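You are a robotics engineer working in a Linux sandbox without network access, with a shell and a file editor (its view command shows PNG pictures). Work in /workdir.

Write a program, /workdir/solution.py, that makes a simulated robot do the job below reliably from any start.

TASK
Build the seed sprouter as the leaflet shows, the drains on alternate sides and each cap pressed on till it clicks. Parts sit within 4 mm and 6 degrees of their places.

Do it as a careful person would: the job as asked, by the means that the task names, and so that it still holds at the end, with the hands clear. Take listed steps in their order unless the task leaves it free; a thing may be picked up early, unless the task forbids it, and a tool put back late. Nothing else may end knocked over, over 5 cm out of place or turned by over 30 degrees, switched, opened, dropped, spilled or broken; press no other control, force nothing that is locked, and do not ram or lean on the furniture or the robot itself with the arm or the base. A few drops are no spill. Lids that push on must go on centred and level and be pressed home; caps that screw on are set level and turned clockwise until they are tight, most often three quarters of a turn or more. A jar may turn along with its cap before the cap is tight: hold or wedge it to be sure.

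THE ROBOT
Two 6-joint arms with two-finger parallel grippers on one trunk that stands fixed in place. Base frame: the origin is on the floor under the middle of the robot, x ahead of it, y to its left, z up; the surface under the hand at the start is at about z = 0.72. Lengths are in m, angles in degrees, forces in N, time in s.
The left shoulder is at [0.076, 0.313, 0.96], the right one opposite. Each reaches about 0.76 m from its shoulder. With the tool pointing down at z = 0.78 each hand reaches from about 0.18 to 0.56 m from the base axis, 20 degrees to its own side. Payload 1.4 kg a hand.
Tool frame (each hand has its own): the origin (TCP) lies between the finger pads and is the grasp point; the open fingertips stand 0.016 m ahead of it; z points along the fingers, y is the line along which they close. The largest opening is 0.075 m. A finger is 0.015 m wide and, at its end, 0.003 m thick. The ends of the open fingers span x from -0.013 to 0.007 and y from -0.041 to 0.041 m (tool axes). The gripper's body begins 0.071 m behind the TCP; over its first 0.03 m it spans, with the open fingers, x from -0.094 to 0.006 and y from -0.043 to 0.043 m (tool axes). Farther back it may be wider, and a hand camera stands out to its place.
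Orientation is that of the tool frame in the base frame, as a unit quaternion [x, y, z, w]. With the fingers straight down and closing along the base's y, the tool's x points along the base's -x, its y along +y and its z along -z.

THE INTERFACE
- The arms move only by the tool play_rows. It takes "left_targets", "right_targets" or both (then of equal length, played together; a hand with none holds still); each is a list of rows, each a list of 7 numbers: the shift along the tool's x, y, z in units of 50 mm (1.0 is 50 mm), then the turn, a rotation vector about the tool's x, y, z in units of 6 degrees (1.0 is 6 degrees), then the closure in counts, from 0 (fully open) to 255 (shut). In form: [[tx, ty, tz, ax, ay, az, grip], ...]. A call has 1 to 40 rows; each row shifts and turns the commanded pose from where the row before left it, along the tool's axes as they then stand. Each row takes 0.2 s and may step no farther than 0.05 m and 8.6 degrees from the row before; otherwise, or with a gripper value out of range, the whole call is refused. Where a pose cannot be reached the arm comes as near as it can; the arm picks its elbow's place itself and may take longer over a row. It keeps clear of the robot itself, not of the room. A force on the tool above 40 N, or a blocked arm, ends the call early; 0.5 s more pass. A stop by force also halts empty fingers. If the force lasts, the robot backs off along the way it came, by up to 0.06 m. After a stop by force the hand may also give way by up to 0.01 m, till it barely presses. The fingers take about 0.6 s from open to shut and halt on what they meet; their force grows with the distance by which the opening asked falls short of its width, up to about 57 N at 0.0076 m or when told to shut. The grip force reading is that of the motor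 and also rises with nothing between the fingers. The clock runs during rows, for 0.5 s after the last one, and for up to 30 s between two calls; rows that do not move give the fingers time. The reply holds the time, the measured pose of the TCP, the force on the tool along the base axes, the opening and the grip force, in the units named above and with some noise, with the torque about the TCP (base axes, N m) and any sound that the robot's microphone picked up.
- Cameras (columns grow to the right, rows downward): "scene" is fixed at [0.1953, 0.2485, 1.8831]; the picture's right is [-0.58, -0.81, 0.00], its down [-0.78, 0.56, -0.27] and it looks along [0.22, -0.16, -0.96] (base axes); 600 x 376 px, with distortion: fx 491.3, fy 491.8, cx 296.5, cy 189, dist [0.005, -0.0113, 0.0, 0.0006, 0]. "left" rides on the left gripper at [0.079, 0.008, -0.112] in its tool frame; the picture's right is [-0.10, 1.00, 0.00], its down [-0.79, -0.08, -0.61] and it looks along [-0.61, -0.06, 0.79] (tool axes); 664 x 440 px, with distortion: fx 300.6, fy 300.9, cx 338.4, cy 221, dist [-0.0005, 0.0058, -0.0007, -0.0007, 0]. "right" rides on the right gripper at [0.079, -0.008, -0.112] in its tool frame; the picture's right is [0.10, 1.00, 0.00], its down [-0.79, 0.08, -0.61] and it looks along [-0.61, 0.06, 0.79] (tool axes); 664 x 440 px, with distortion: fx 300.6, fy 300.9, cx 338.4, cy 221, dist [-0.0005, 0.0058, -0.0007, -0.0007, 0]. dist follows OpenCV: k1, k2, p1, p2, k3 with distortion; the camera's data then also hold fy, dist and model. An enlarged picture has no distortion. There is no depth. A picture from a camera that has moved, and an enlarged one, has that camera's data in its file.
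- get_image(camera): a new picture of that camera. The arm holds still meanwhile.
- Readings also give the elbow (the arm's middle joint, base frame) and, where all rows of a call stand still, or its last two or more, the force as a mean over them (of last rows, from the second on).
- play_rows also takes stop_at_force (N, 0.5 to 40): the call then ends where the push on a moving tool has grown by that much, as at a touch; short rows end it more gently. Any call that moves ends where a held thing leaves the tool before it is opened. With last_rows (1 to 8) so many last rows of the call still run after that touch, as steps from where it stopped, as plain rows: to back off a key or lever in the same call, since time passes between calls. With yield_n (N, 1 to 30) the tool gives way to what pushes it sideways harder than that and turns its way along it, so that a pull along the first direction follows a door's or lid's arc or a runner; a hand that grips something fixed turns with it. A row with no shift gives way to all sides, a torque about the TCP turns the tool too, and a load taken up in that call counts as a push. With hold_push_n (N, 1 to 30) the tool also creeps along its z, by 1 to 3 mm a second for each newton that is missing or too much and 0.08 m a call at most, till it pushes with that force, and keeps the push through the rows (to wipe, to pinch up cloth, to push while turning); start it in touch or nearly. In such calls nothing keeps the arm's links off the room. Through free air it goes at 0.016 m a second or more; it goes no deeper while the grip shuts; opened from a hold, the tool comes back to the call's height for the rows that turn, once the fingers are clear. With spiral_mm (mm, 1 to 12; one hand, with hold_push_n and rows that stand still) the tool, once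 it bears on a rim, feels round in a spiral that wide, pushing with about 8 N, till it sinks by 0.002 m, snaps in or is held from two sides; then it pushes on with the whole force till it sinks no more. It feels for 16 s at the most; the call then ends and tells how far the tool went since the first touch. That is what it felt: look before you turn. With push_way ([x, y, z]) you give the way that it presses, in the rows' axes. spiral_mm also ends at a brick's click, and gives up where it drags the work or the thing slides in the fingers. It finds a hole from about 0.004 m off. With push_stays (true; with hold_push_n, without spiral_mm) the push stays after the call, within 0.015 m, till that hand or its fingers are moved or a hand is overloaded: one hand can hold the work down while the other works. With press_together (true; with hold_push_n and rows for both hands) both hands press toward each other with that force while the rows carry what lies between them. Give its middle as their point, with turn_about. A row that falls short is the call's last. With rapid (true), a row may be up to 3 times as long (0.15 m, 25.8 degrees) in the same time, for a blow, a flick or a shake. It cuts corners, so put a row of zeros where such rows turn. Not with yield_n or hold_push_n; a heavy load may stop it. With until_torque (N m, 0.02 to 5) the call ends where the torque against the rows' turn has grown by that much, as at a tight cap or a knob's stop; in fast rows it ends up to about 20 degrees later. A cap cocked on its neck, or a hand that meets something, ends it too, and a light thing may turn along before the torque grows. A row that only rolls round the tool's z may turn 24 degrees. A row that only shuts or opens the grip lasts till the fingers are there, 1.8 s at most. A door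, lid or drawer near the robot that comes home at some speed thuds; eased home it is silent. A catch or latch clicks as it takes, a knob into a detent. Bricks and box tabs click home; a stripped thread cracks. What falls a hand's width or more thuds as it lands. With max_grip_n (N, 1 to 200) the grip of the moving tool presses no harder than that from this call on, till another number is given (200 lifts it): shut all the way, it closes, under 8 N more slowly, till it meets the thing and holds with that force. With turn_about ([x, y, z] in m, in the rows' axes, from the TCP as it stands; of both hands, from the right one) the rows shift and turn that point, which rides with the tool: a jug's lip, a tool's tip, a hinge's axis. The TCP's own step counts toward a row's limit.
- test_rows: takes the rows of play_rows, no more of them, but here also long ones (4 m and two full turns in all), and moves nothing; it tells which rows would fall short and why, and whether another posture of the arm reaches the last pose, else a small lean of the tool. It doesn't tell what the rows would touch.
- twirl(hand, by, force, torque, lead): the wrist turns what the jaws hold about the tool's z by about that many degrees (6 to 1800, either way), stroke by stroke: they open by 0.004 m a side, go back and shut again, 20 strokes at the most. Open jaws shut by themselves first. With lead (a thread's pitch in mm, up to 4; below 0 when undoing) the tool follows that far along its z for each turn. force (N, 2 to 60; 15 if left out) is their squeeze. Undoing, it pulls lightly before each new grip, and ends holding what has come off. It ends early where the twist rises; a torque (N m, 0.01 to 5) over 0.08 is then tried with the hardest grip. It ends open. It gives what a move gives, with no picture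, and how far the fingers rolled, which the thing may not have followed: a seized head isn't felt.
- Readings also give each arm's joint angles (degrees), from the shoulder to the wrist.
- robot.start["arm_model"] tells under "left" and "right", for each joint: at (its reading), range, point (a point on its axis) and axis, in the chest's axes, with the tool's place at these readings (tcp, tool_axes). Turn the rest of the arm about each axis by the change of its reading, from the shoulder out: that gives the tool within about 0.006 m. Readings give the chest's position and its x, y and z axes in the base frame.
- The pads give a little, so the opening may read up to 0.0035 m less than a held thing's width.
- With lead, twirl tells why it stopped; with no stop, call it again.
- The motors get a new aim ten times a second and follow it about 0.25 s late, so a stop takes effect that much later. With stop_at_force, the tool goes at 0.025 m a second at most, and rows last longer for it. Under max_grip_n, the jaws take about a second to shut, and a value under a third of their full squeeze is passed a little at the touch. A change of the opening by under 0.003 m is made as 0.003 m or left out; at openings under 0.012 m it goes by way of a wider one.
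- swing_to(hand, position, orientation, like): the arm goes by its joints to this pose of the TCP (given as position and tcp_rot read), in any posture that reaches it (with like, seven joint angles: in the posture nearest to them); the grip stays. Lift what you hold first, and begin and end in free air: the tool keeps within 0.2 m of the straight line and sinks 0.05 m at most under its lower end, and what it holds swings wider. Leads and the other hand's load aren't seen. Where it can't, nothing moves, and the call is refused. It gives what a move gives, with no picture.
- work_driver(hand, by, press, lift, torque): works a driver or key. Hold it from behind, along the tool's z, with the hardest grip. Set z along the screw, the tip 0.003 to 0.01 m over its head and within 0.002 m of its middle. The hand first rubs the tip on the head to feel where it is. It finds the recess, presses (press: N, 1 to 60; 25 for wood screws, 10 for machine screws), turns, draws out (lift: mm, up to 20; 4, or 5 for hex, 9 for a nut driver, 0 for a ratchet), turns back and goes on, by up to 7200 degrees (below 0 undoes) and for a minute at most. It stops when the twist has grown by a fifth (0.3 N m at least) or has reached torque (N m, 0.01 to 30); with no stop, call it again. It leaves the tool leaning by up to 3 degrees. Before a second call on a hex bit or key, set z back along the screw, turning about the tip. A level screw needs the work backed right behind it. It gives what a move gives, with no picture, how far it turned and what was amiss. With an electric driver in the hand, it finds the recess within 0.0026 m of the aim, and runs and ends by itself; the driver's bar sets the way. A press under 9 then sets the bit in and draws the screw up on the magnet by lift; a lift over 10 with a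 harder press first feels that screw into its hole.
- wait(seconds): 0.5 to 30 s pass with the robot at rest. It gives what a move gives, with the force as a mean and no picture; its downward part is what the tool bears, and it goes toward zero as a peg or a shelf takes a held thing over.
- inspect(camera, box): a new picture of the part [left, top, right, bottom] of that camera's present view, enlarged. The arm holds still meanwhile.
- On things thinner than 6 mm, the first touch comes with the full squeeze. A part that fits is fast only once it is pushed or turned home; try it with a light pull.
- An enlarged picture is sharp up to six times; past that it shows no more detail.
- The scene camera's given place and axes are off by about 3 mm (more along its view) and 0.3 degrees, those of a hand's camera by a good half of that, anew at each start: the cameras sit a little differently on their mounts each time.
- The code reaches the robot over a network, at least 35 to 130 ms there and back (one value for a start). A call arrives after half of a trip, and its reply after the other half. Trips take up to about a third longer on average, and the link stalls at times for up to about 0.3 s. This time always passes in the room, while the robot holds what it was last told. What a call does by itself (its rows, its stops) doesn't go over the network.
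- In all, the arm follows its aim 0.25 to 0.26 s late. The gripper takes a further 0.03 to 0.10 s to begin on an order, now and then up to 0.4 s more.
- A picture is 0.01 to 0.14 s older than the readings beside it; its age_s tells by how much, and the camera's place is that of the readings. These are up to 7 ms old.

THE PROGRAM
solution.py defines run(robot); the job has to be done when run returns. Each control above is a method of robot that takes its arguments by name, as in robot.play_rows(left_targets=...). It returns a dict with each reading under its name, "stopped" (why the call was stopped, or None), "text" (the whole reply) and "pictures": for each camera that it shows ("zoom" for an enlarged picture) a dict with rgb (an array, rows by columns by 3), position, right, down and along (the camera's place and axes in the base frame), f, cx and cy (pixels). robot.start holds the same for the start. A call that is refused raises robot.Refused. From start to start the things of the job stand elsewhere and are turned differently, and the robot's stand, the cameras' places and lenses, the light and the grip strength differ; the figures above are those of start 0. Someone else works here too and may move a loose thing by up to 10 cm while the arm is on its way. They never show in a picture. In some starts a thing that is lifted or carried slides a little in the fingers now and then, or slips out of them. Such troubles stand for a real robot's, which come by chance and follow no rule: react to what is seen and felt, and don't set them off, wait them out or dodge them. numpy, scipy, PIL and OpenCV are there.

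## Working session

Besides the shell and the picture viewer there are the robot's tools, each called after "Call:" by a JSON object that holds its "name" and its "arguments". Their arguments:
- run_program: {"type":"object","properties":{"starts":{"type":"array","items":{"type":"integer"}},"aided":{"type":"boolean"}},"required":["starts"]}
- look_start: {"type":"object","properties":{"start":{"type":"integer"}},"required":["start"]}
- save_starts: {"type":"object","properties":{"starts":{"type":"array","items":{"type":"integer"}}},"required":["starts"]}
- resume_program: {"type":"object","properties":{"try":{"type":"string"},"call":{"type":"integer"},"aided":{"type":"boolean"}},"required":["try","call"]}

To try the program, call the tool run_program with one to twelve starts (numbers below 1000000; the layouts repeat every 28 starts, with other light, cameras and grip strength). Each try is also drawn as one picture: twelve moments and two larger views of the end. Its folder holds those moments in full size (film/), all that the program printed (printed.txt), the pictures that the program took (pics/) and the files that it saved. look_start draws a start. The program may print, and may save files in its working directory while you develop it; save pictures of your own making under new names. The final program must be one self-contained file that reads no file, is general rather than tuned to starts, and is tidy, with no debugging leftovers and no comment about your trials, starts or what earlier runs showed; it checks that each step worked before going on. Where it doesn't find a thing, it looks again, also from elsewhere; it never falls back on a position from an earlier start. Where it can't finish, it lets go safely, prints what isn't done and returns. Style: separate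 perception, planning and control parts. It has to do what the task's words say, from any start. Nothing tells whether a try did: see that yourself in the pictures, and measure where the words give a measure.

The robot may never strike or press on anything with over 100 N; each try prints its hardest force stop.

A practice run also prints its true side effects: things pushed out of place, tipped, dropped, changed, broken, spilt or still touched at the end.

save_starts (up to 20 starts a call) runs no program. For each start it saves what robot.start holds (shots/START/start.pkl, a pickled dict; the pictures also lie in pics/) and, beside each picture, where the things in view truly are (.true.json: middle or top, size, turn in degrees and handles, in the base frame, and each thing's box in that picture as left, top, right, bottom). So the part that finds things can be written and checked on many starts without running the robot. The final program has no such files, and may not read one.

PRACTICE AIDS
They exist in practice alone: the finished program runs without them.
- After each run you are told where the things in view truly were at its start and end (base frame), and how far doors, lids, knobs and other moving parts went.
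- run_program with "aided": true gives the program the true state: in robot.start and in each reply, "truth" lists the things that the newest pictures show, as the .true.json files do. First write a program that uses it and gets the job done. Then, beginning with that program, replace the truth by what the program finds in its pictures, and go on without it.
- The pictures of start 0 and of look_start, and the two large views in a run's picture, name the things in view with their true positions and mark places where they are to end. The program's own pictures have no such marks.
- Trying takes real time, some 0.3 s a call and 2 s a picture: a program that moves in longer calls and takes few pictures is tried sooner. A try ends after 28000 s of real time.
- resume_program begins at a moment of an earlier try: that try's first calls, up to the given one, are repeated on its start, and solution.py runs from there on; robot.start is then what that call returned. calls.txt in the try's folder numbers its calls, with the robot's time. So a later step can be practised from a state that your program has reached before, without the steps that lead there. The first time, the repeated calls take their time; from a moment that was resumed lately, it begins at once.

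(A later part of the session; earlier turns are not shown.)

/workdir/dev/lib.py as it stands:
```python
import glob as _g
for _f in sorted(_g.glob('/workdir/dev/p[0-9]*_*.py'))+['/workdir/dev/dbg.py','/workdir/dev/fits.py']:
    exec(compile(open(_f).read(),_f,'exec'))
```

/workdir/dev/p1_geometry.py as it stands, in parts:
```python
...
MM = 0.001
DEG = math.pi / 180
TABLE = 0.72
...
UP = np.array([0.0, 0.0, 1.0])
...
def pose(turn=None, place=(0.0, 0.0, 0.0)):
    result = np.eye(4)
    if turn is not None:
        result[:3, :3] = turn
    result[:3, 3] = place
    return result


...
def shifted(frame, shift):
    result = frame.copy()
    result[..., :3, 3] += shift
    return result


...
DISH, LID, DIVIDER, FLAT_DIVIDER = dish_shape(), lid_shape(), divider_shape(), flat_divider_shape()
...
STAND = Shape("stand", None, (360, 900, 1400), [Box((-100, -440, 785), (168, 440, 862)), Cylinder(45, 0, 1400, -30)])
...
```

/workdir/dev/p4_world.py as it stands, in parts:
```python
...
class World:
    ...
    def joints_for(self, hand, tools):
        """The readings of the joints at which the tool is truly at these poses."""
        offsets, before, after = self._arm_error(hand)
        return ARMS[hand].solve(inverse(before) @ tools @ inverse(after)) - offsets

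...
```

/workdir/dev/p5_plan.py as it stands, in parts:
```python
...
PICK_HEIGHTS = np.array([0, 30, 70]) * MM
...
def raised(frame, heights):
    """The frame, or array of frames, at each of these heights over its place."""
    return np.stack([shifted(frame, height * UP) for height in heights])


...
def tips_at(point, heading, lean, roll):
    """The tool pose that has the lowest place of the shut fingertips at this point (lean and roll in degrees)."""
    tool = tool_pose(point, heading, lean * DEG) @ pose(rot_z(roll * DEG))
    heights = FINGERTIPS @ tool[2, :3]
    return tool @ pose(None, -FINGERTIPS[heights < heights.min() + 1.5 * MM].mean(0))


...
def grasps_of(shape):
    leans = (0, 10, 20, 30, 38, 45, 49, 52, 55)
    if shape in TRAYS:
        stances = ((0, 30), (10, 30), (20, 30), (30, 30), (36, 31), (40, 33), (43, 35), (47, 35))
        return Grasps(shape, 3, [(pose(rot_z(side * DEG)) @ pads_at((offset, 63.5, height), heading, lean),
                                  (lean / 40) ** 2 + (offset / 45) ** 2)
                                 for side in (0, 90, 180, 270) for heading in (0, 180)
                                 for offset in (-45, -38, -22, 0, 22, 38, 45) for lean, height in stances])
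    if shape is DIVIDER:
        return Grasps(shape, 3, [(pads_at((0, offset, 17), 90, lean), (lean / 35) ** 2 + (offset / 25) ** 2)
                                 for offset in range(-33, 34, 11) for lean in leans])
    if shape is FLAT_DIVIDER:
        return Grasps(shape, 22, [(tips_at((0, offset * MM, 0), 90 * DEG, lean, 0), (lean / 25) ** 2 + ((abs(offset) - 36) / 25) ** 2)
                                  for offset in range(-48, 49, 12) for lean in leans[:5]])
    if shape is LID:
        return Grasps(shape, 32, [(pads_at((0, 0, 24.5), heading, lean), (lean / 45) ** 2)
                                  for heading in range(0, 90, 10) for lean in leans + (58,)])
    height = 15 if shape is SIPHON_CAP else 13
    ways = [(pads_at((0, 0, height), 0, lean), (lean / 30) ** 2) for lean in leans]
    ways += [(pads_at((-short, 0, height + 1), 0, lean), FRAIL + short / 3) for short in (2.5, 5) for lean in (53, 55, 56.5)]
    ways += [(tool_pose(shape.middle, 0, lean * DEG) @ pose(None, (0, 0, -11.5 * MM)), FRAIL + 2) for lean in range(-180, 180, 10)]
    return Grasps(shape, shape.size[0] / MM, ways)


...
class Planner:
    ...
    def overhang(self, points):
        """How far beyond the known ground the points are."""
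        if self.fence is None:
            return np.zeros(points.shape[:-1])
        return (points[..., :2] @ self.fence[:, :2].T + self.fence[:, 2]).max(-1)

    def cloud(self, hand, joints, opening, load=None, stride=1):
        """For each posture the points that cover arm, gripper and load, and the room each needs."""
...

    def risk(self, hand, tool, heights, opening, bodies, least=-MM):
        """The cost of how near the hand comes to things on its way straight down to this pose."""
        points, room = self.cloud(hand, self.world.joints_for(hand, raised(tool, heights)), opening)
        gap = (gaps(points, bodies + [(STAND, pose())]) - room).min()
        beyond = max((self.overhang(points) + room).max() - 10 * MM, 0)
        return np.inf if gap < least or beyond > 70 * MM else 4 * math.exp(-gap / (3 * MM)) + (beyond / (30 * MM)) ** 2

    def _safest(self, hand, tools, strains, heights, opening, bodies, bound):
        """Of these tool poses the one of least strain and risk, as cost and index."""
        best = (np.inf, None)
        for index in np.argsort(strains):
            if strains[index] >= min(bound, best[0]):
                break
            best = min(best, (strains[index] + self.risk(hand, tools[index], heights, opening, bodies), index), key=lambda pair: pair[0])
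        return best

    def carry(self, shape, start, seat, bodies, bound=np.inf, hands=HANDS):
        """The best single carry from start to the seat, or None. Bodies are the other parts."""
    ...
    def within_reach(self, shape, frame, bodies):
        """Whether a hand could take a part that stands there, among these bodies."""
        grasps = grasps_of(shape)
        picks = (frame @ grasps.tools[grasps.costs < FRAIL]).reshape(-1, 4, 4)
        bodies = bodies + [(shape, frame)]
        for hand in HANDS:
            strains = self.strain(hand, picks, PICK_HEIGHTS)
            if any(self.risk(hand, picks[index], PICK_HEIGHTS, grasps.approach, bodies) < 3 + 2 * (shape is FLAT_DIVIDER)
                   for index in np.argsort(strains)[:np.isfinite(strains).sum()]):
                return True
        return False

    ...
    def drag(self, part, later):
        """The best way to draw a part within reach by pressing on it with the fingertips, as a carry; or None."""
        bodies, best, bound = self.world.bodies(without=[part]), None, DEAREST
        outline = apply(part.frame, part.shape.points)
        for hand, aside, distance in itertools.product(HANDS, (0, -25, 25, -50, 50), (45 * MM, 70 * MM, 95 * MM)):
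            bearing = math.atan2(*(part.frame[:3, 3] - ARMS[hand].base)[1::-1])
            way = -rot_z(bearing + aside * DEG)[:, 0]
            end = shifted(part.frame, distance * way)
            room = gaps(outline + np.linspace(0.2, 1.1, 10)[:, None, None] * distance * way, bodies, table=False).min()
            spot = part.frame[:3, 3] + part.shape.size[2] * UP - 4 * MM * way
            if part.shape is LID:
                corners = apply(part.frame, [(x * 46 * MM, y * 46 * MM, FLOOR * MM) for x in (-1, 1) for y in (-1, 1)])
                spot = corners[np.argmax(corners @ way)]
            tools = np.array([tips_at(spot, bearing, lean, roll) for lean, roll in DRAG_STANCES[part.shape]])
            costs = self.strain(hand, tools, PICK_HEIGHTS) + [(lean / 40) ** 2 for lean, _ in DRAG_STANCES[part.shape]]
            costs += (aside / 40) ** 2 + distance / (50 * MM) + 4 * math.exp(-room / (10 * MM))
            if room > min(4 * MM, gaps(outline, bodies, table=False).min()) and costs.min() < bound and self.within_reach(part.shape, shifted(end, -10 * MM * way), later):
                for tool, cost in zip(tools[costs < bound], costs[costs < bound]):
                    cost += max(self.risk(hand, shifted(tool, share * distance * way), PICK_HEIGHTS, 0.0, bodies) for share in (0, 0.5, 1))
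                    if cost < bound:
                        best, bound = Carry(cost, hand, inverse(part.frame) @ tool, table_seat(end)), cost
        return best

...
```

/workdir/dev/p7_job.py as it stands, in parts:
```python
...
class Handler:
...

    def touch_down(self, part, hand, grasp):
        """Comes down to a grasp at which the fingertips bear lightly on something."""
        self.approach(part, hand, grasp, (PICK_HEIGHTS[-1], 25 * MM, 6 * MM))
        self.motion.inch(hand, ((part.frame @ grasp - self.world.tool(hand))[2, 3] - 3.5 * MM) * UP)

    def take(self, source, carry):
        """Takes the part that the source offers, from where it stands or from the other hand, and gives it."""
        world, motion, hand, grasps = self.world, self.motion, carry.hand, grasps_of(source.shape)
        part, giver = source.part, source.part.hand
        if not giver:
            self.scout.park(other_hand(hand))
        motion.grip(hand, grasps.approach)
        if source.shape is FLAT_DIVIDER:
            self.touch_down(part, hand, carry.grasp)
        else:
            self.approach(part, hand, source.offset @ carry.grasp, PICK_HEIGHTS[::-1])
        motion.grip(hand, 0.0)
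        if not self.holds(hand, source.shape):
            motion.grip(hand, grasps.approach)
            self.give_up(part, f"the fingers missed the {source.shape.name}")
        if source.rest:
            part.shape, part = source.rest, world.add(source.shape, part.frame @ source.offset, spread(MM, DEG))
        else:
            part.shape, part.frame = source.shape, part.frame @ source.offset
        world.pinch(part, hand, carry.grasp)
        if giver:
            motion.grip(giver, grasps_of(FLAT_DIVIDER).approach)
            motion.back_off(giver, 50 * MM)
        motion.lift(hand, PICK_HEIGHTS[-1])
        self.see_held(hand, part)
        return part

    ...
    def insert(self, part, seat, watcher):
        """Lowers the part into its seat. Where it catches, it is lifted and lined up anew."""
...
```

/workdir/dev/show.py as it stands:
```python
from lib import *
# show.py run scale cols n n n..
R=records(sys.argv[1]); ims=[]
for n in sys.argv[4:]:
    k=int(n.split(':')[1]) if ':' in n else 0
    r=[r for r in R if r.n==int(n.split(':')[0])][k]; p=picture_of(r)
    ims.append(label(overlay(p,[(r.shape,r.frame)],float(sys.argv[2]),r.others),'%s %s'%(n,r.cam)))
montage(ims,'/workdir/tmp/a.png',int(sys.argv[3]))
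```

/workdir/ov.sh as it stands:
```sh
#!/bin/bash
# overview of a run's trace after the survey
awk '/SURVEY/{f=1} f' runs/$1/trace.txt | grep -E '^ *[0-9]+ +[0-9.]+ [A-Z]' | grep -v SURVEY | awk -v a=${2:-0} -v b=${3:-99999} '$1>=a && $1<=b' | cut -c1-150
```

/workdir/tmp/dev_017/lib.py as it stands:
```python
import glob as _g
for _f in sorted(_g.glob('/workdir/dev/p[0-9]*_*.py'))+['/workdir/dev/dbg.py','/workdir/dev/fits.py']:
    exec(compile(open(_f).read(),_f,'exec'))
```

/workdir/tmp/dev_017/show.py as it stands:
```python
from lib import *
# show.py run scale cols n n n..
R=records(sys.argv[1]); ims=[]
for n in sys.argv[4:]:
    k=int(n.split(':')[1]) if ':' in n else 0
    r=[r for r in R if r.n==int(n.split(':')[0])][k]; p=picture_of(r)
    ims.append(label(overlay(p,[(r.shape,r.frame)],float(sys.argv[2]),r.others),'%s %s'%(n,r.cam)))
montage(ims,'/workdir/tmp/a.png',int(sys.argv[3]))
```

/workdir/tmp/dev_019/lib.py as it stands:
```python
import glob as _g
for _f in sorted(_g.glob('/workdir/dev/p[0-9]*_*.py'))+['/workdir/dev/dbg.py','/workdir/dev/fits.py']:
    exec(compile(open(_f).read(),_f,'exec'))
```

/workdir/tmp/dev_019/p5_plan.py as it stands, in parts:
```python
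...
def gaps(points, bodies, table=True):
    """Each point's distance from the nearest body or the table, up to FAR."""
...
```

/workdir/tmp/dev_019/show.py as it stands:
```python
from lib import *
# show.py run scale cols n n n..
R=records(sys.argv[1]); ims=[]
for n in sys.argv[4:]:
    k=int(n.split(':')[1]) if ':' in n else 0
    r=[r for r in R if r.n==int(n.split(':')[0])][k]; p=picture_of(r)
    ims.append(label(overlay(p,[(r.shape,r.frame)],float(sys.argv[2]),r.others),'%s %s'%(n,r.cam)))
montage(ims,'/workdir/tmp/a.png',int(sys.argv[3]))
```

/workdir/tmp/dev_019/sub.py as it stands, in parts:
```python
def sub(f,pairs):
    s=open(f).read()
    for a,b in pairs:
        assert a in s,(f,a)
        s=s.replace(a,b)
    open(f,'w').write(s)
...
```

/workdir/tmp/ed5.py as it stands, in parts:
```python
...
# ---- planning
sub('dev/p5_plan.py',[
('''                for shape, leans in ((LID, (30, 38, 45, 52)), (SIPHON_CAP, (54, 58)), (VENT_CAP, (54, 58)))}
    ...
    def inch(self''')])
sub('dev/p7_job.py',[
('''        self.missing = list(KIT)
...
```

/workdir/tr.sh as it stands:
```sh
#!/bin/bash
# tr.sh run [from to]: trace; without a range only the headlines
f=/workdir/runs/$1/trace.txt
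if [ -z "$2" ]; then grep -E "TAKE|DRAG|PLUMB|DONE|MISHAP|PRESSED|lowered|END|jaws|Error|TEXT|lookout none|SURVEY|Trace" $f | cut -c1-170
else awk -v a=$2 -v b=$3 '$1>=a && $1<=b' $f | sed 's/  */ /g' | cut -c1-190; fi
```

```bash
cd /workdir && ./ov.sh 020_start2 300 700 | head -50; ./tr.sh 020_start2 328 345 | grep -v " fit . x1.0" | head -60
```

```text
 307  345.9 DONE siphon cap rel [0.0 0.0 0.0|0.0 0.0 0.0] at (422,-33,50.0 y-104.9 t0.1)
 307  345.9 TAKE seed tray (523,181,-0.0 y178.1 t0.1) left lean 10 cost 1.5 
 322  362.7 INSTALL seed tray on (422,-0,39.1 y-89.9 t0.1)
 323  365.5 DROP seed tray (489,126,117.5 y147.0 t1.4)
 324  366.6 MISHAP emulated drop
 324  366.6 FORGET seed tray (489,125,117.5 y146.9 t1.3)
 328  366.6 ADD seed tray (495,137,10.8 y155.6 t10.2)
 328  366.6 TAKE seed tray (495,137,10.8 y155.6 t10.2) left lean 10 cost 1.5 
 339  385.3 FORGET seed tray (500,135,10.7 y153.8 t10.3)
 339  385.3 MISHAP the seed tray is not where it was
 342  385.3 ADD seed tray (503,137,13.2 y153.6 t9.6)
 342  385.3 TAKE seed tray (503,137,13.2 y153.6 t9.6) left lean 10 cost 2.2 
 344  393.4 FORGET seed tray (503,137,13.2 y153.6 t9.6)
 344  393.4 MISHAP the seed tray is not where it was
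 346  393.4 ADD seed tray (503,134,10.8 y152.9 t10.0)
 346  393.4 TAKE seed tray (503,134,10.8 y152.9 t10.0) left lean 0 cost 2.1 
 350  401.8 FORGET siphon cap (472,200,18.8 y85.8 t89.4)
 350  401.8 MISHAP the siphon cap has been moved
 470  489.3 TAKE seed tray (504,136,10.5 y153.2 t10.0) left lean 0 cost 1.8 
 479  505.2 FORGET seed tray (504,136,10.4 y153.2 t10.0)
 479  505.2 MISHAP the seed tray is not where it was
 481  505.2 ADD seed tray (507,136,13.3 y153.1 t9.7)
 620  609.6 TAKE seed tray (507,136,13.4 y153.1 t9.6) left lean 0 cost 1.7 
 624  618.0 FORGET seed tray (507,136,13.4 y153.1 t9.6)
 624  618.0 MISHAP the seed tray is not where it was
 626  618.0 ADD siphon cap (484,74,0.0 y-0.0 t0.0)
 645  639.1 ADD seed tray (301,281,0.0 y102.6 t0.0)
 645  639.1 TAKE seed tray (301,281,-0.0 y102.5 t0.0) left lean 30 cost 2.8 
 655  654.3 INSTALL seed tray on (422,-0,39.0 y-89.8 t0.2)
 677  678.7 DONE seed tray rel [-0.1 -1.3 1.1|-0.0 -0.2 -0.2] at (422,-2,75.1 y89.9 t0.4)
 677  678.7 TAKE divider (507,-309,7.8 y99.3 t0.1) right lean 10 cost 1.4 
 687  694.8 ADD divider (507,-310,7.8 y99.3 t0.1)
 689  697.0 INSTALL divider on (422,-2,75.1 y89.9 t0.4)
 690  699.4 DROP divider (466,-110,155.5 y93.6 t0.5)
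 691  700.5 MISHAP emulated drop
 691  700.5 FORGET divider (465,-109,156.1 y93.3 t0.4)
 328 366.6 fit l x2.0 seed tray n166 m0.93 0.57 r0.10 s0.63 [0.4 -0.1 -0.1|0.0 -0.3 -0.1] sd [0.9 0.7 1.0|0.3 0.3 0.8]
 328 366.6 fit l x2.0 seed tray n166 m0.93 0.58 r0.10 s0.64 [0.5 -0.1 -0.2|0.0 -0.3 -0.1] sd [4.5 0.7 8.1|5.0 5.0 0.8]
 328 366.6 fit l x2.0 seed tray n168 m0.65 0.30 r0.09 s0.42 [3.2 -1.5 -6.9|-6.8 -1.1 0.1] sd [4.5 0.7 8.1|5.0 5.0 0.8]
 328 366.6 fit l x2.0 seed tray n170 m0.54 0.26 r0.15 s0.37 [4.2 -0.3 -6.3|-1.6 -6.5 -0.4] sd [4.5 0.7 8.1|5.0 5.0 0.8]
 328 366.6 fit l x2.0 seed tray n166 m0.71 0.24 r0.16 s0.45 [2.0 -0.3 0.2|5.8 -9.5 -0.1] sd [4.5 0.7 8.1|5.0 5.0 0.8]
 328 366.6 fit l x2.0 seed tray n168 m0.73 0.33 r0.16 s0.48 [-0.2 1.2 -1.3|10.8 -0.5 -0.2] sd [4.5 0.7 8.1|5.0 5.0 0.8]
 328 366.6 fit l x2.0 seed tray n164 m0.63 0.54 r0.12 s0.48 [1.1 -0.4 -6.8|2.9 4.3 0.4] sd [4.5 0.7 8.1|5.0 5.0 0.8]
 328 366.6 fit l x2.0 seed tray n174 m0.59 0.35 r0.09 s0.40 [4.9 -0.0 -10.0|0.1 5.7 -0.2] sd [4.5 0.7 8.1|5.0 5.0 0.8]
 328 366.6 fit l x2.0 seed tray n166 m0.93 0.58 r0.10 s0.64 [0.1 0.0 -0.1|0.0 -0.0 0.0] sd [1.0 1.0 1.0|0.5 0.5 0.5]
 328 366.6 fit l x2.0 seed tray n166 m0.93 0.79 r0.85 s0.87 [0.3 0.0 -0.2|0.1 -0.2 -0.0] sd [1.0 1.0 1.0|0.5 0.5 0.5]
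 328 366.6 fit l x2.0 seed tray n166 m0.93 0.58 r0.10 s0.64 [0.1 0.0 -0.1|0.0 -0.1 0.0] sd [1.0 1.0 1.0|0.5 0.5 0.5]
 328 366.6 fit l x2.0 seed tray n166 m0.93 0.61 r0.08 s0.64 [0.1 0.0 -0.1|0.0 -0.1 0.0] sd [1.0 1.0 1.0|0.5 0.5 0.5]
 328 366.6 ADD seed tray (495,137,10.8 y155.6 t10.2)
 328 366.6 TAKE seed tray (495,137,10.8 y155.6 t10.2) left lean 10 cost 1.5 
 329 372.0 play l 2 d=0.0 g194 (436.2 77.7 159.6) F [3.5, -1.9, -0.4] o=18.1 
 330 376.6 play l 20 d=77.6 g194 (442.2 163.8 122.9) F [2.9, -1.2, -0.3] o=18.1 
 331 376.6 fit l x1.8 seed tray n163 m0.97 0.81 r0.83 s0.90 [0.3 1.1 -0.2|-0.0 0.1 0.2] sd [2.5 2.6 2.3|0.7 0.8 0.7]
 331 376.6 fit l x1.8 seed tray n163 m0.97 0.81 r0.84 s0.90 [0.3 1.1 -0.2|-0.0 0.1 0.2] sd [4.9 5.0 2.3|0.8 0.8 2.9]
 332 376.6 fit l x6.0 siphon cap n36 m0.16 0.22 r0.00 s0.18 [0.0 -0.1 -0.4|-0.3 -0.0 0.3] sd [1.3 1.0 1.8|1.4 5.7 1.3]
 332 376.6 fit l x6.0 siphon cap n53 m0.21 0.14 r0.00 s0.18 [-5.1 -1.3 0.4|0.1 0.0 -0.1] sd [4.4 4.4 1.8|1.4 5.7 1.3]
 333 379.1 play l 8 d=41.8 g194 (442.0 165.3 83.3) F [-0.4, -1.2, 1.1] o=18.1 
 334 379.1 fit l x1.6 seed tray n157 m0.97 0.80 r0.81 s0.89 [-0.4 -0.5 -0.7|0.0 0.1 -0.1] sd [1.3 1.3 1.3|0.5 0.5 0.4]
 334 379.1 fit l x1.6 seed tray n157 m0.97 0.80 r0.81 s0.89 [-0.4 -0.5 -0.7|0.0 0.1 -0.1] sd [4.4 4.4 1.4|0.5 0.5 2.9]
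 335 381.3 play l 7 d=33.0 g194 (439.3 163.7 51.5) F [-2.1, 1.1, 1.3] o=18.1 
 336 383.1 play l 6 d=2.0 g194 (442.1 164.1 49.0) F [-0.2, -0.3, 1.0] o=18.1 
 337 383.1 fit l x1.4 seed tray n132 m0.30 0.27 r0.35 s0.31 [-0.6 1.0 -0.5|0.1 0.2 0.1] sd [1.2 1.2 1.2|0.4 0.4 0.4]
 337 383.1 fit l x1.4 seed tray n121 m0.96 0.83 r0.86 s0.90 [5.7 -1.5 0.1|0.1 -0.1 -1.8] sd [4.4 4.4 1.2|0.4 0.5 2.9]
 337 383.1 loosen seed tray 3.0
 338 385.3 play l 7 d=5.7 g194 (446.1 164.1 52.3) F [-1.5, 0.3, 1.9] o=17.8 
 339 385.3 fit l x1.4 seed tray n134 m0.36 0.40 r0.26 s0.34 [0.3 0.9 -0.1|0.0 -0.3 0.2] sd [0.9 0.8 0.9|0.4 0.4 0.4]
 339 385.3 fit l x1.4 seed tray n133 m0.45 0.48 r0.25 s0.41 [-0.1 1.6 0.3|-0.1 -0.4 1.4] sd [4.3 4.3 0.9|0.4 0.4 2.9]
 339 385.3 FORGET seed tray (500,135,10.7 y153.8 t10.3)
 339 385.3 MISHAP the seed tray is not where it was
 341 385.3 fit l x1.5 seed tray n109 m0.56 0.23 r0.09 s0.36 [0.1 -0.4 0.4|-0.0 -0.4 -0.0] sd [1.1 0.6 1.0|0.4 0.4 0.8]
 341 385.3 fit l x1.5 seed tray n108 m0.56 0.19 r0.09 s0.35 [0.5 -0.2 -0.4|-0.5 -1.4 -0.3] sd [6.3 2.0 8.1|5.0 5.0 0.8]
 341 385.3 fit l x1.5 seed tray n124 m0.37 0.21 r0.11 s0.26 [8.1 1.7 -10.3|-3.3 -3.9 -0.7] sd [6.3 2.0 8.1|5.0 5.0 0.8]
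 341 385.3 fit l x1.5 seed tray n105 m0.43 0.26 r0.12 s0.31 [-6.4 -2.1 8.2|-3.6 -4.7 -0.0] sd [6.3 2.0 8.1|5.0 5.0 0.8]
 341 385.3 fit l x1.5 seed tray n102 m0.36 0.28 r0.14 s0.28 [-6.5 -1.7 9.6|2.5 -4.7 -0.2] sd [6.3 2.0 8.1|5.0 5.0 0.8]
 341 385.3 fit l x1.5 seed tray n111 m0.34 0.27 r0.10 s0.26 [4.0 1.7 -4.8|6.2 -6.4 0.2] sd [6.3 2.0 8.1|5.0 5.0 0.8]
 341 385.3 fit l x1.5 seed tray n114 m0.54 0.31 r0.10 s0.37 [6.0 2.7 -8.6|4.0 3.9 0.3] sd [6.3 2.0 8.1|5.0 5.0 0.8]
 341 385.3 fit l x1.5 seed tray n116 m0.34 0.32 r0.12 s0.28 [7.1 1.6 -9.1|-3.9 2.4 -0.6] sd [6.3 2.0 8.1|5.0 5.0 0.8]
 341 385.3 fit l x1.5 seed tray n109 m0.58 0.24 r0.09 s0.37 [0.1 -0.0 -0.1|-0.1 -0.1 0.0] sd [1.0 1.0 1.0|0.5 0.5 0.5]
 341 385.3 fit l x1.5 seed tray n109 m0.58 0.27 r0.15 s0.39 [-0.0 -0.0 -0.0|-0.1 -0.2 0.0] sd [1.0 1.0 1.0|0.5 0.5 0.5]
 341 385.3 fit l x1.5 seed tray n109 m0.57 0.23 r0.09 s0.37 [0.1 -0.0 -0.0|-0.1 -0.1 0.1] sd [1.0 1.0 1.0|0.5 0.5 0.5]
 341 385.3 fit l x1.5 seed tray n109 m0.58 0.18 r0.08 s0.36 [0.1 0.1 -0.2|0.0 -0.1 0.1] sd [1.0 1.0 1.0|0.5 0.5 0.5]
 342 385.3 fit l x1.4 seed tray n129 m0.92 0.68 r0.09 s0.65 [0.5 -0.0 0.6|0.1 -0.4 0.1] sd [0.7 0.5 0.9|0.4 0.4 0.5]
 342 385.3 fit l x1.4 seed tray n129 m0.92 0.63 r0.10 s0.64 [1.1 -0.2 -0.2|-0.4 -1.2 0.1] sd [5.5 2.0 8.0|5.0 5.0 0.5]
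 342 385.3 fit l x1.4 seed tray n137 m0.67 0.28 r0.11 s0.43 [3.9 1.1 -7.0|-6.8 -2.9 0.1] sd [5.5 2.0 8.0|5.0 5.0 0.5]
 342 385.3 fit l x1.4 seed tray n136 m0.48 0.45 r0.12 s0.38 [2.0 0.8 -2.7|-1.6 -4.7 1.1] sd [5.5 2.0 8.0|5.0 5.0 0.5]
 342 385.3 fit l x1.4 seed tray n128 m0.53 0.32 r0.15 s0.38 [-0.8 -0.8 2.3|3.9 -4.3 -0.4] sd [5.5 2.0 8.0|5.0 5.0 0.5]
 342 385.3 fit l x1.4 seed tray n130 m0.63 0.48 r0.15 s0.47 [2.9 2.4 -3.8|8.2 -3.6 -0.0] sd [5.5 2.0 8.0|5.0 5.0 0.5]
 342 385.3 fit l x1.4 seed tray n131 m0.72 0.45 r0.12 s0.50 [0.2 1.3 -3.9|3.4 5.5 0.1] sd [5.5 2.0 8.0|5.0 5.0 0.5]
 342 385.3 fit l x1.4 seed tray n132 m0.67 0.16 r0.08 s0.40 [1.6 1.5 -3.3|-2.9 3.9 0.3] sd [5.5 2.0 8.0|5.0 5.0 0.5]
 342 385.3 fit l x1.4 seed tray n129 m0.92 0.69 r0.09 s0.66 [0.1 0.0 -0.1|-0.0 -0.1 -0.0] sd [1.0 1.0 1.0|0.5 0.5 0.5]
 342 385.3 fit l x1.4 seed tray n129 m0.92 0.86 r0.82 s0.88 [0.1 0.0 -0.0|0.0 -0.1 -0.0] sd [1.0 1.0 1.0|0.5 0.5 0.5]
 342 385.3 fit l x1.4 seed tray n129 m0.92 0.53 r0.10 s0.62 [0.1 0.1 -0.1|0.1 -0.1 0.0] sd [1.0 1.0 1.0|0.5 0.5 0.5]
 342 385.3 fit l x1.4 seed tray n129 m0.92 0.60 r0.11 s0.64 [0.1 0.0 -0.1|0.0 -0.1 -0.0] sd [1.0 1.0 1.0|0.5 0.5 0.5]
 342 385.3 ADD seed tray (503,137,13.2 y153.6 t9.6)
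 342 385.3 TAKE seed tray (503,137,13.2 y153.6 t9.6) left lean 10 cost 2.2 
 343 393.4 play l 4 d=64.8 g194 (444.5 165.8 112.3) F [0.1, 0.2, -1.0] o=18.1 
```

```bash
cd /workdir && cat dev/g1.py; cd dev && rm -f ../tmp/a.png; python3 show.py 020_start2 0.9 3 331 334 337:1 339 342:9 344 2>&1 | tail -3
```

```text
# g1.py run picture_call play_call... : nearest gripper points to bodies at those plays
from lib import *
run=sys.argv[1]; R=records(run); r=[r for r in R if r.n==int(sys.argv[2])][0]
plays,start=pickle.loads(zlib.decompress(open(r.dir+'/plays.bin','rb').read()))
def rd(rep,h): return pose(Rotation.from_quat(rep[h+'_tcp_rot']).as_matrix(),rep[h+'_position'])
h=r.cam; p0=[p for p in plays if p[0]<r.n][-1][2]; pic=picture_of(r); err=r.P@inverse(pic.read_pose)
for n in map(int,sys.argv[3:]):
    rep=[p for p in plays if p[0]==n][0][2]; T=err@rd(rep,h); pts,room=gripper_cloud(round(rep[h+'_opening'],3))
    print(n,'tcp',np.round(T[:3,3],3),'z',np.round(T[:3,2],2),'x',np.round(T[:3,0],2),rep[h+'_force'],rep[h+'_torque'],rep[h+'_joint angles'])
    for sh,F in r.others+[(r.shape,r.frame)]:
        g=gaps(apply(T,pts),[(sh,F)],False); i=g.argmin()
        if g[i]<0.03: print('   ',sh.name,np.round(F[:3,3],3),'gap %.1f'%(g[i]/MM),'at tool',np.round(pts[i]/MM))
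    print('    table %.1f'%((apply(T,pts)[:,2].min()-TABLE)/MM))
```

View /workdir/tmp/a.png

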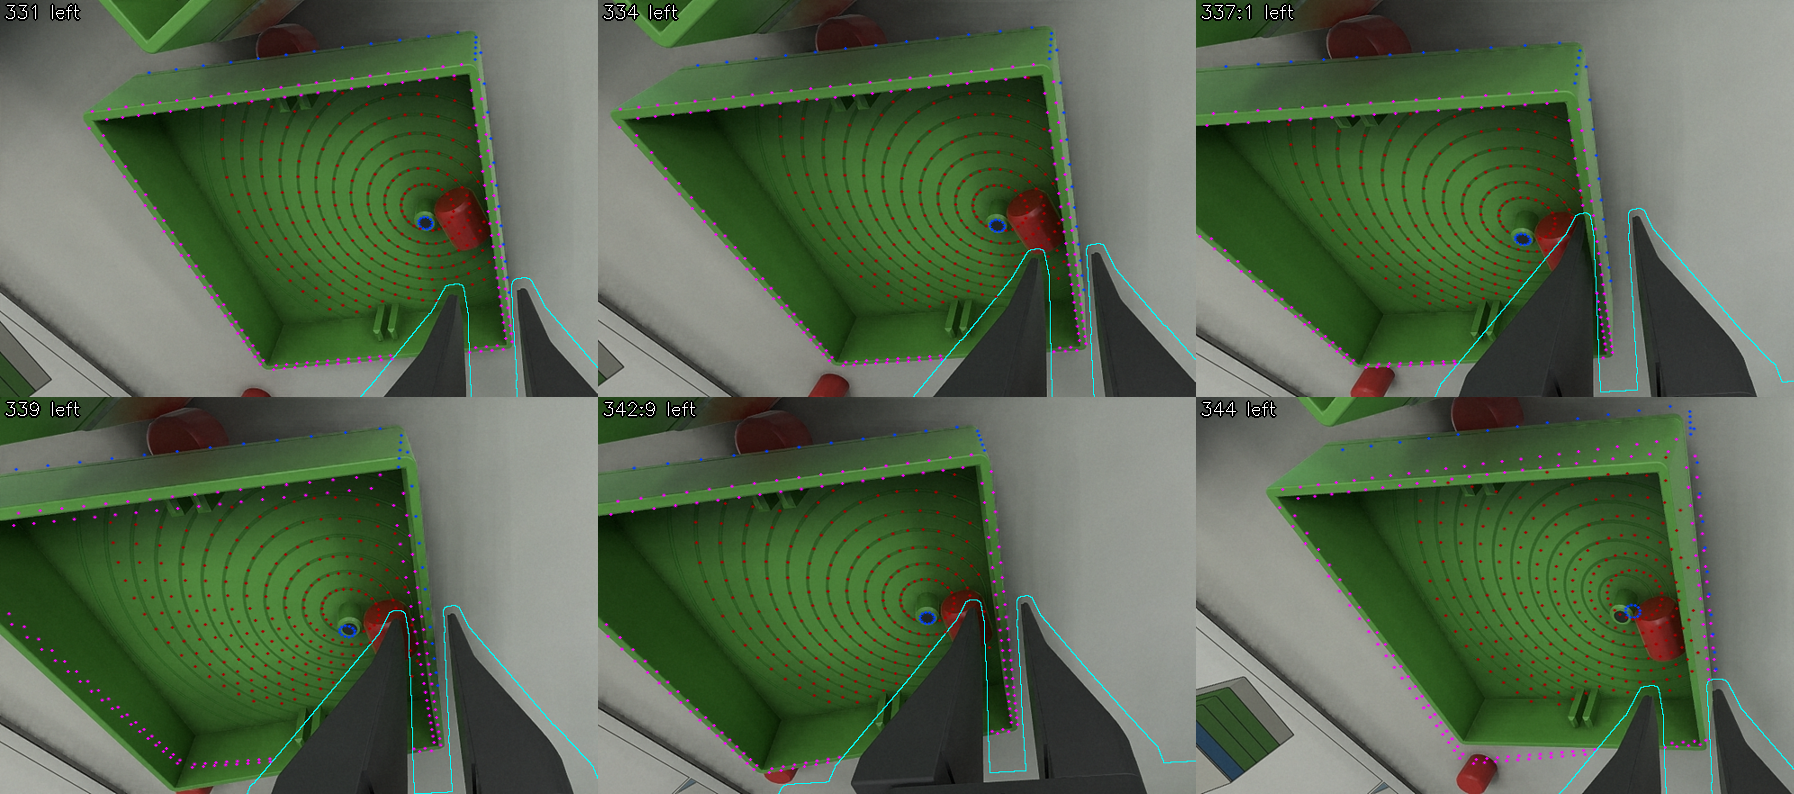

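```bash
cd /workdir && cp -r dev tmp/dev_020 && cat > tmp/ed6.py <<'E'
import sys; sys.path.insert(0,'/workdir/dev')
from sub import *
P='/workdir/dev/'
# ---- 1: risk
sub(P+'p5_plan.py',[
('''    def risk(self, hand, tool, heights, opening, bodies, least=-MM):
        """The cost of how near the hand comes to things on its way straight down to this pose."""
        points, room = self.cloud(hand, self.world.joints_for(hand, raised(tool, heights)), opening)
        gap = (gaps(points, bodies + [(STAND, pose())]) - room).min()
        beyond = max((self.overhang(points) + room).max() - 10 * MM, 0)
        return np.inf if gap < least or beyond > 70 * MM else 4 * math.exp(-gap / (3 * MM)) + (beyond / (30 * MM)) ** 2

    def _safest(self, hand, tools, strains, heights, opening, bodies, bound):
''','''    def risk(self, hand, tool, heights, opening, bodies, least=1.2 * MM):
        """The cost of how near the hand comes to things on its way straight down to this pose. It may graze the table."""
        points, room = self.cloud(hand, self.world.joints_for(hand, raised(tool, heights)), opening)
        gap, floor = (gaps(points, bodies + [(STAND, pose())], table=False) - room).min(), (points[..., 2] - room).min() - TABLE
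        beyond = max((self.overhang(points) + room).max() - 10 * MM, 0)
        if gap < least or floor < -MM or beyond > 70 * MM:
            return np.inf
        return 4 * math.exp(-min(gap, floor) / (3 * MM)) + (beyond / (30 * MM)) ** 2

    def _safest(self, hand, tools, strains, heights, opening, bodies, bound):
'''),
('tips_at((0, offset * MM, 0), 90 * DEG, lean, 0)','tips_at((0, offset * MM, 3 * MM), 90 * DEG, lean, 0)'),
('< 3 + 2 * (shape is FLAT_DIVIDER)\n                   for index','< 3\n                   for index'),
('cost += max(self.risk(hand, shifted(tool, share * distance * way), PICK_HEIGHTS, 0.0, bodies) for','cost += max(self.risk(hand, shifted(tool, share * distance * way), PICK_HEIGHTS, 0.0, bodies) for'),
])
sub(P+'p7_job.py',[
('self.touch_down(part, hand, carry.grasp)\n        else:','self.touch_down(part, hand, carry.grasp, 6.5 * MM)\n        else:'),
('self.touch_down(part, hand, carry.grasp)\n        start','self.touch_down(part, hand, carry.grasp, 3.5 * MM)\n        start'),
('''    def touch_down(self, part, hand, grasp):
        """Comes down to a grasp at which the fingertips bear lightly on something."""''','''    def touch_down(self, part, hand, grasp, beyond):
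        """Comes down to a grasp, and aims so far beyond it that the fingertips bear lightly on something."""'''),
('[2, 3] - 3.5 * MM) * UP)','[2, 3] - beyond) * UP)'),
])
E
python3 tmp/ed6.py; cat dev/t4.py dev/layouts.py | head -70
```

```text
from lib import *
exec(open('layouts.py').read())
def put(w,h,T): w.read[h]=T
REST={h:viewpoint(h,*PARKED) for h in HANDS}
for s in map(int,sys.argv[1:]):
    t0=time.time()
    w=true_world(s); P=Planner(w); P.mark_ground(); top=w.loose(DISH)[0]; top.built=True
    for h in HANDS: put(w,h,REST[h]); w.opening[h]=0.0
    out=[]; later=[(TOWER,top.frame)]
    for sh,side in LEAFLET:
        for p in w.loose():
            if p.shape.colour!='wood' and not P.within_reach(p.shape,p.frame,later):
                c=P.rescue(p,later); tag='rescue'
                if not c and p.shape in (LID,*CAPS): c=P.drag(p,later); tag='drag'
                out.append('[%s %s %s]'%(tag,p.shape.name,c and '%s%.1f/%d'%(c.hand[0],c.cost,round(math.acos(-c.grasp[2,2])/DEG))))
                if c: p.frame=c.seat.frame
        seat=seat_on(top,sh,side); src,c=P.fetch(sh,seat); tag=''
        if not c: out.append('FAIL '+sh.name); continue
        p=src.part
        if src.rest: p.shape=src.rest; p=w.add(sh,p.frame@src.offset,spread(MM,DEG))
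        if c.seat.base is None:
            p.frame=c.seat.frame; c2=P.carry(sh,p.frame,seat,w.bodies([p])); tag='R%.1f/%d:'%(c.cost,round(math.acos(-c.grasp[2,2])/DEG)); c=c2
        h=c.hand; o=other_hand(h); lean=math.acos(-c.grasp[2,2])/DEG
        w.opening[h]=grasps_of(sh).approach
        T=shifted(p.frame@c.grasp,0.07*UP); r1=P.route(h,T); put(w,h,T)
        p.hand=h; p.frame=inverse(c.grasp); w.opening[h]=grasps_of(sh).width
        T=shifted(c.seat.frame@c.grasp,c.seat.entry*UP); r3=P.route(h,T); put(w,h,T)
        L=P.lookout(o,p,c.seat); r2=0
        if L is not None: r2=P.route(o,L); put(w,o,L)
        put(w,h,shifted(c.seat.frame@c.grasp,c.seat.heights[-1]*UP))
        p.hand=None; p.frame=c.seat.frame; p.built=True
        r4=P.route(o,REST[o]); put(w,o,REST[o]); w.opening[h]=0; r5=P.route(h,REST[h]); put(w,h,REST[h])
        if sh in (LID,*TRAYS): top=p
        out.append('%s%s%s%.1f/%d'%(tag,sh.name[:2],h[0].upper(),c.cost,round(lean))+(' NOLOOK' if L is None else '')+''.join(' NOROUTE%d'%i for i,r in enumerate((r1,r2,r3,r4,r5)) if r is None))
    print(s,' '.join(out),'%.0fs'%(time.time()-t0),flush=True)
def true_world(s):
    st=pickle.load(open(f'/workdir/shots/{s}/start.pkl','rb')); w=World(st); th={}
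    for f in glob.glob(f'/workdir/shots/{s}/pics/*.true.json'):
        for t in json.load(open(f))['things']: th[t['name'],tuple(t['centre'])]=t
    for t in th.values():
        if t['name'] in SHAPES and t['name']!='white tray divider': w.add(SHAPES[t['name']],truth_pose(t),spread(MM,DEG))
    if not w.loose(DISH): w.add(DISH,upright(.472,.1,TABLE,-90*DEG),spread(MM,DEG))
    return w
```

```bash
cd /workdir/dev && sed -i "s#'/workdir/dev/p\[0-9\]\*_\*.py'#__import__('os').environ.get('SRC','/workdir/dev')+'/p[0-9]*_*.py'#" lib.py && cat lib.py && (SRC=/workdir/tmp/dev_020 OMP_NUM_THREADS=1 python3 t4.py 0 1 2 3 4 5 6 7 8 9 10 11 12 13 > ../tmp/t4_old.txt 2>&1 & OMP_NUM_THREADS=1 python3 t4.py 0 1 2 3 4 5 6 7 8 9 10 11 12 13 > ../tmp/t4_new.txt 2>&1; wait); paste -d'\n' ../tmp/t4_old.txt ../tmp/t4_new.txt
```

```text
import glob as _g
for _f in sorted(_g.glob(__import__('os').environ.get('SRC','/workdir/dev')+'/p[0-9]*_*.py'))+['/workdir/dev/dbg.py','/workdir/dev/fits.py']:
    exec(compile(open(_f).read(),_f,'exec'))
0 seL1.3/0 diR1.5/20 siL1.7/0 seL1.2/10 diR1.5/20 siL1.7/0 seL2.3/30 diR1.9/20 siL2.2/20 R5.1/0:waL1.4/20 siL4.2/30 liR3.0/30 veL2.8/20 33s
0 seL1.3/0 diR1.5/20 siL1.7/0 seL1.2/10 diR1.5/20 siL1.7/0 seL2.3/30 diR1.9/20 siL2.2/20 R5.1/0:waL1.4/20 siL4.2/30 liR3.0/30 veL2.8/20 34s
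1 seL1.0/0 diR1.5/20 siL2.1/0 seL1.2/10 diR1.5/20 siL2.4/20 seL1.1/10 diR3.1/20 siL2.8/30 R5.1/0:waL1.1/10 siL4.9/45 liR3.6/45 veL2.8/20 35s
1 seL1.0/0 diR1.5/20 siL2.1/0 seL1.2/10 diR1.5/20 siL2.4/20 seL1.1/10 diR3.1/20 siL2.8/30 R5.1/0:waL1.1/10 siL4.9/45 liR3.6/45 veL2.8/20 35s
2 seL1.1/0 diR1.2/10 siL1.9/10 seL1.5/10 diR1.4/20 siL1.7/10 seL1.8/20 diR2.4/20 siL2.2/20 waR2.4/36 siL3.4/30 liR2.4/20 veL4.9/38 28s
2 seL1.1/0 diR1.2/10 siL1.9/10 seL1.5/10 diR1.4/20 siL1.7/10 seL1.8/20 diR2.4/20 siL2.2/20 waR2.4/36 siL3.4/30 liR2.4/20 veL4.9/38 29s
3 seL1.8/10 diL2.6/38 siL1.7/10 seL2.5/30 diL3.0/45 siL1.7/10 R6.7/43:seL1.2/20 diR3.4/45 siL2.8/30 R5.0/0:waL1.3/10 siL4.3/0 liR3.5/45 veL3.5/30 45s
3 seL1.8/10 diL2.6/38 siL1.7/10 seL2.5/30 diL3.0/45 siL1.7/10 R6.7/43:seL1.2/20 diR3.4/45 siL2.8/30 R5.0/0:waL1.3/10 siL4.3/0 liR3.5/45 veL3.5/30 45s
4 seL1.2/10 diR1.2/10 siL2.2/20 seL1.2/10 diR1.3/10 siL2.3/20 seL2.3/40 diR3.7/10 siL3.8/38 waR2.6/10 siL4.2/38 liR2.9/30 veL4.2/30 34s
4 seL1.2/10 diR1.2/10 siL2.2/20 seL1.2/10 diR1.3/10 siL2.3/20 seL2.3/40 diR3.7/10 siL3.8/38 waR2.6/10 siL4.2/38 liR2.9/30 veL4.2/30 33s
5 [drag lid r2.7/45] seL1.0/0 diR2.5/38 siL1.7/10 seL1.1/10 diR2.8/38 siL1.7/10 seL1.5/20 diR3.1/45 siL4.1/45 R4.9/0:waL1.3/10 siL5.2/49 liR4.2/55 veL3.6/30 34s
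5 [drag lid r2.7/45] seL1.0/0 diR2.5/38 siL1.7/10 seL1.1/10 diR2.8/38 siL1.7/10 seL1.5/20 diR3.1/45 siL4.1/45 R4.9/0:waL1.3/10 siL5.2/49 liR4.2/55 veL3.6/30 33s
6 seL1.0/0 diR1.2/10 siL2.2/20 seL1.3/10 diR1.5/20 siL3.7/20 seL1.5/10 diR4.1/20 siL4.6/45 R5.2/0:waR1.4/10 siL5.0/38 liR3.2/30 veL3.0/20 43s
6 seL1.0/0 diR1.2/10 siL2.2/20 seL1.3/10 diR1.5/20 siL3.7/20 seL1.5/10 diR4.1/20 siL4.6/45 R5.2/0:waR1.4/10 siL5.0/38 liR3.2/30 veL3.0/20 42s
7 seL1.2/0 FAIL divider siL1.7/10 seL1.6/10 FAIL divider siL2.2/20 seL2.2/20 FAIL divider siL2.2/20 R4.9/0:waL1.3/10 siL3.7/38 liR3.8/55 veL5.2/49 24s
7 seL1.2/0 FAIL divider siL1.7/10 seL1.6/10 FAIL divider siL2.2/20 seL2.2/20 FAIL divider siL2.2/20 R4.9/0:waL1.3/10 siL3.7/38 liR3.8/55 veL5.2/49 23s
8 seL1.0/0 diR1.2/10 siL1.9/10 seL1.4/10 diR1.2/10 siL3.0/30 seL1.5/10 diR1.5/20 siL3.9/38 waR2.0/20 siL8.6/55 liR2.9/30 veL3.0/20 26s
8 seL1.0/0 diR1.2/10 siL1.9/10 seL1.4/10 diR1.2/10 siL3.0/30 seL1.5/10 diR1.5/20 siL3.9/38 waR2.0/20 siL8.6/55 liR2.9/30 veL3.0/20 25s
9 seL1.1/10 FAIL divider siL2.2/20 seL4.7/30 FAIL divider siL1.9/10 seL3.2/36 FAIL divider siL4.1/45 waR3.5/0 siL4.7/38 liR2.7/20 veL5.0/38 33s
9 seL1.1/10 FAIL divider siL2.2/20 seL4.7/30 FAIL divider siL1.9/10 seL3.2/36 FAIL divider siL4.1/45 waR3.5/0 siL4.7/38 liR2.7/20 veL5.0/38 31s
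10 seL1.1/10 diR1.1/0 siR1.6/0 seL2.0/10 diR1.1/10 siR2.3/0 seL2.7/36 diR1.9/20 siL3.4/38 waR2.4/30 siL5.0/45 liR2.9/30 veL3.5/30 36s
10 seL1.1/10 diR1.1/0 siR1.6/0 seL2.0/10 diR1.1/10 siR2.3/0 seL2.7/36 diR1.9/20 siL3.4/38 waR2.4/30 siL5.0/45 liR2.9/30 veL3.5/30 36s
11 seL1.0/0 diR1.5/20 siL2.2/20 seL1.3/0 diR1.6/20 siL2.2/20 seL3.4/0 diR2.0/20 siL3.6/38 waR1.7/20 siL4.4/38 liR3.0/30 veL2.9/20 29s
11 seL1.0/0 diR1.5/20 siL2.2/20 seL1.3/0 diR1.6/20 siL2.2/20 seL3.4/0 diR2.0/20 siL3.6/38 waR1.7/20 siL4.4/38 liR3.0/30 veL2.9/20 29s
12 seL1.0/0 diR2.5/38 siL2.8/30 seL1.3/20 diR2.8/38 siL3.6/38 seL1.4/20 diR3.1/45 siL3.7/38 R4.9/0:waL1.3/10 siL4.9/49 liR3.5/45 veL2.9/20 34s
12 seL1.0/0 diR2.5/38 siL2.8/30 seL1.3/20 diR2.8/38 siL3.6/38 seL1.4/20 diR3.1/45 siL3.7/38 R4.9/0:waL1.3/10 siL4.9/49 liR3.5/45 veL2.9/20 34s
13 [rescue seed tray l3.8/43] seL1.8/10 diR2.5/38 siL2.6/20 seL1.6/20 diR2.7/38 siL2.2/20 seL5.2/0 diR3.6/45 siL4.0/38 waL5.0/47 siL4.7/38 liR3.6/45 veL4.0/30 34s
13 [rescue seed tray l3.8/43] seL1.8/10 diR2.5/38 siL2.6/20 seL1.6/20 diR2.7/38 siL2.2/20 seL5.2/0 diR3.6/45 siL4.0/38 waL5.0/47 siL4.7/38 liR3.6/45 veL4.0/30 34s
```

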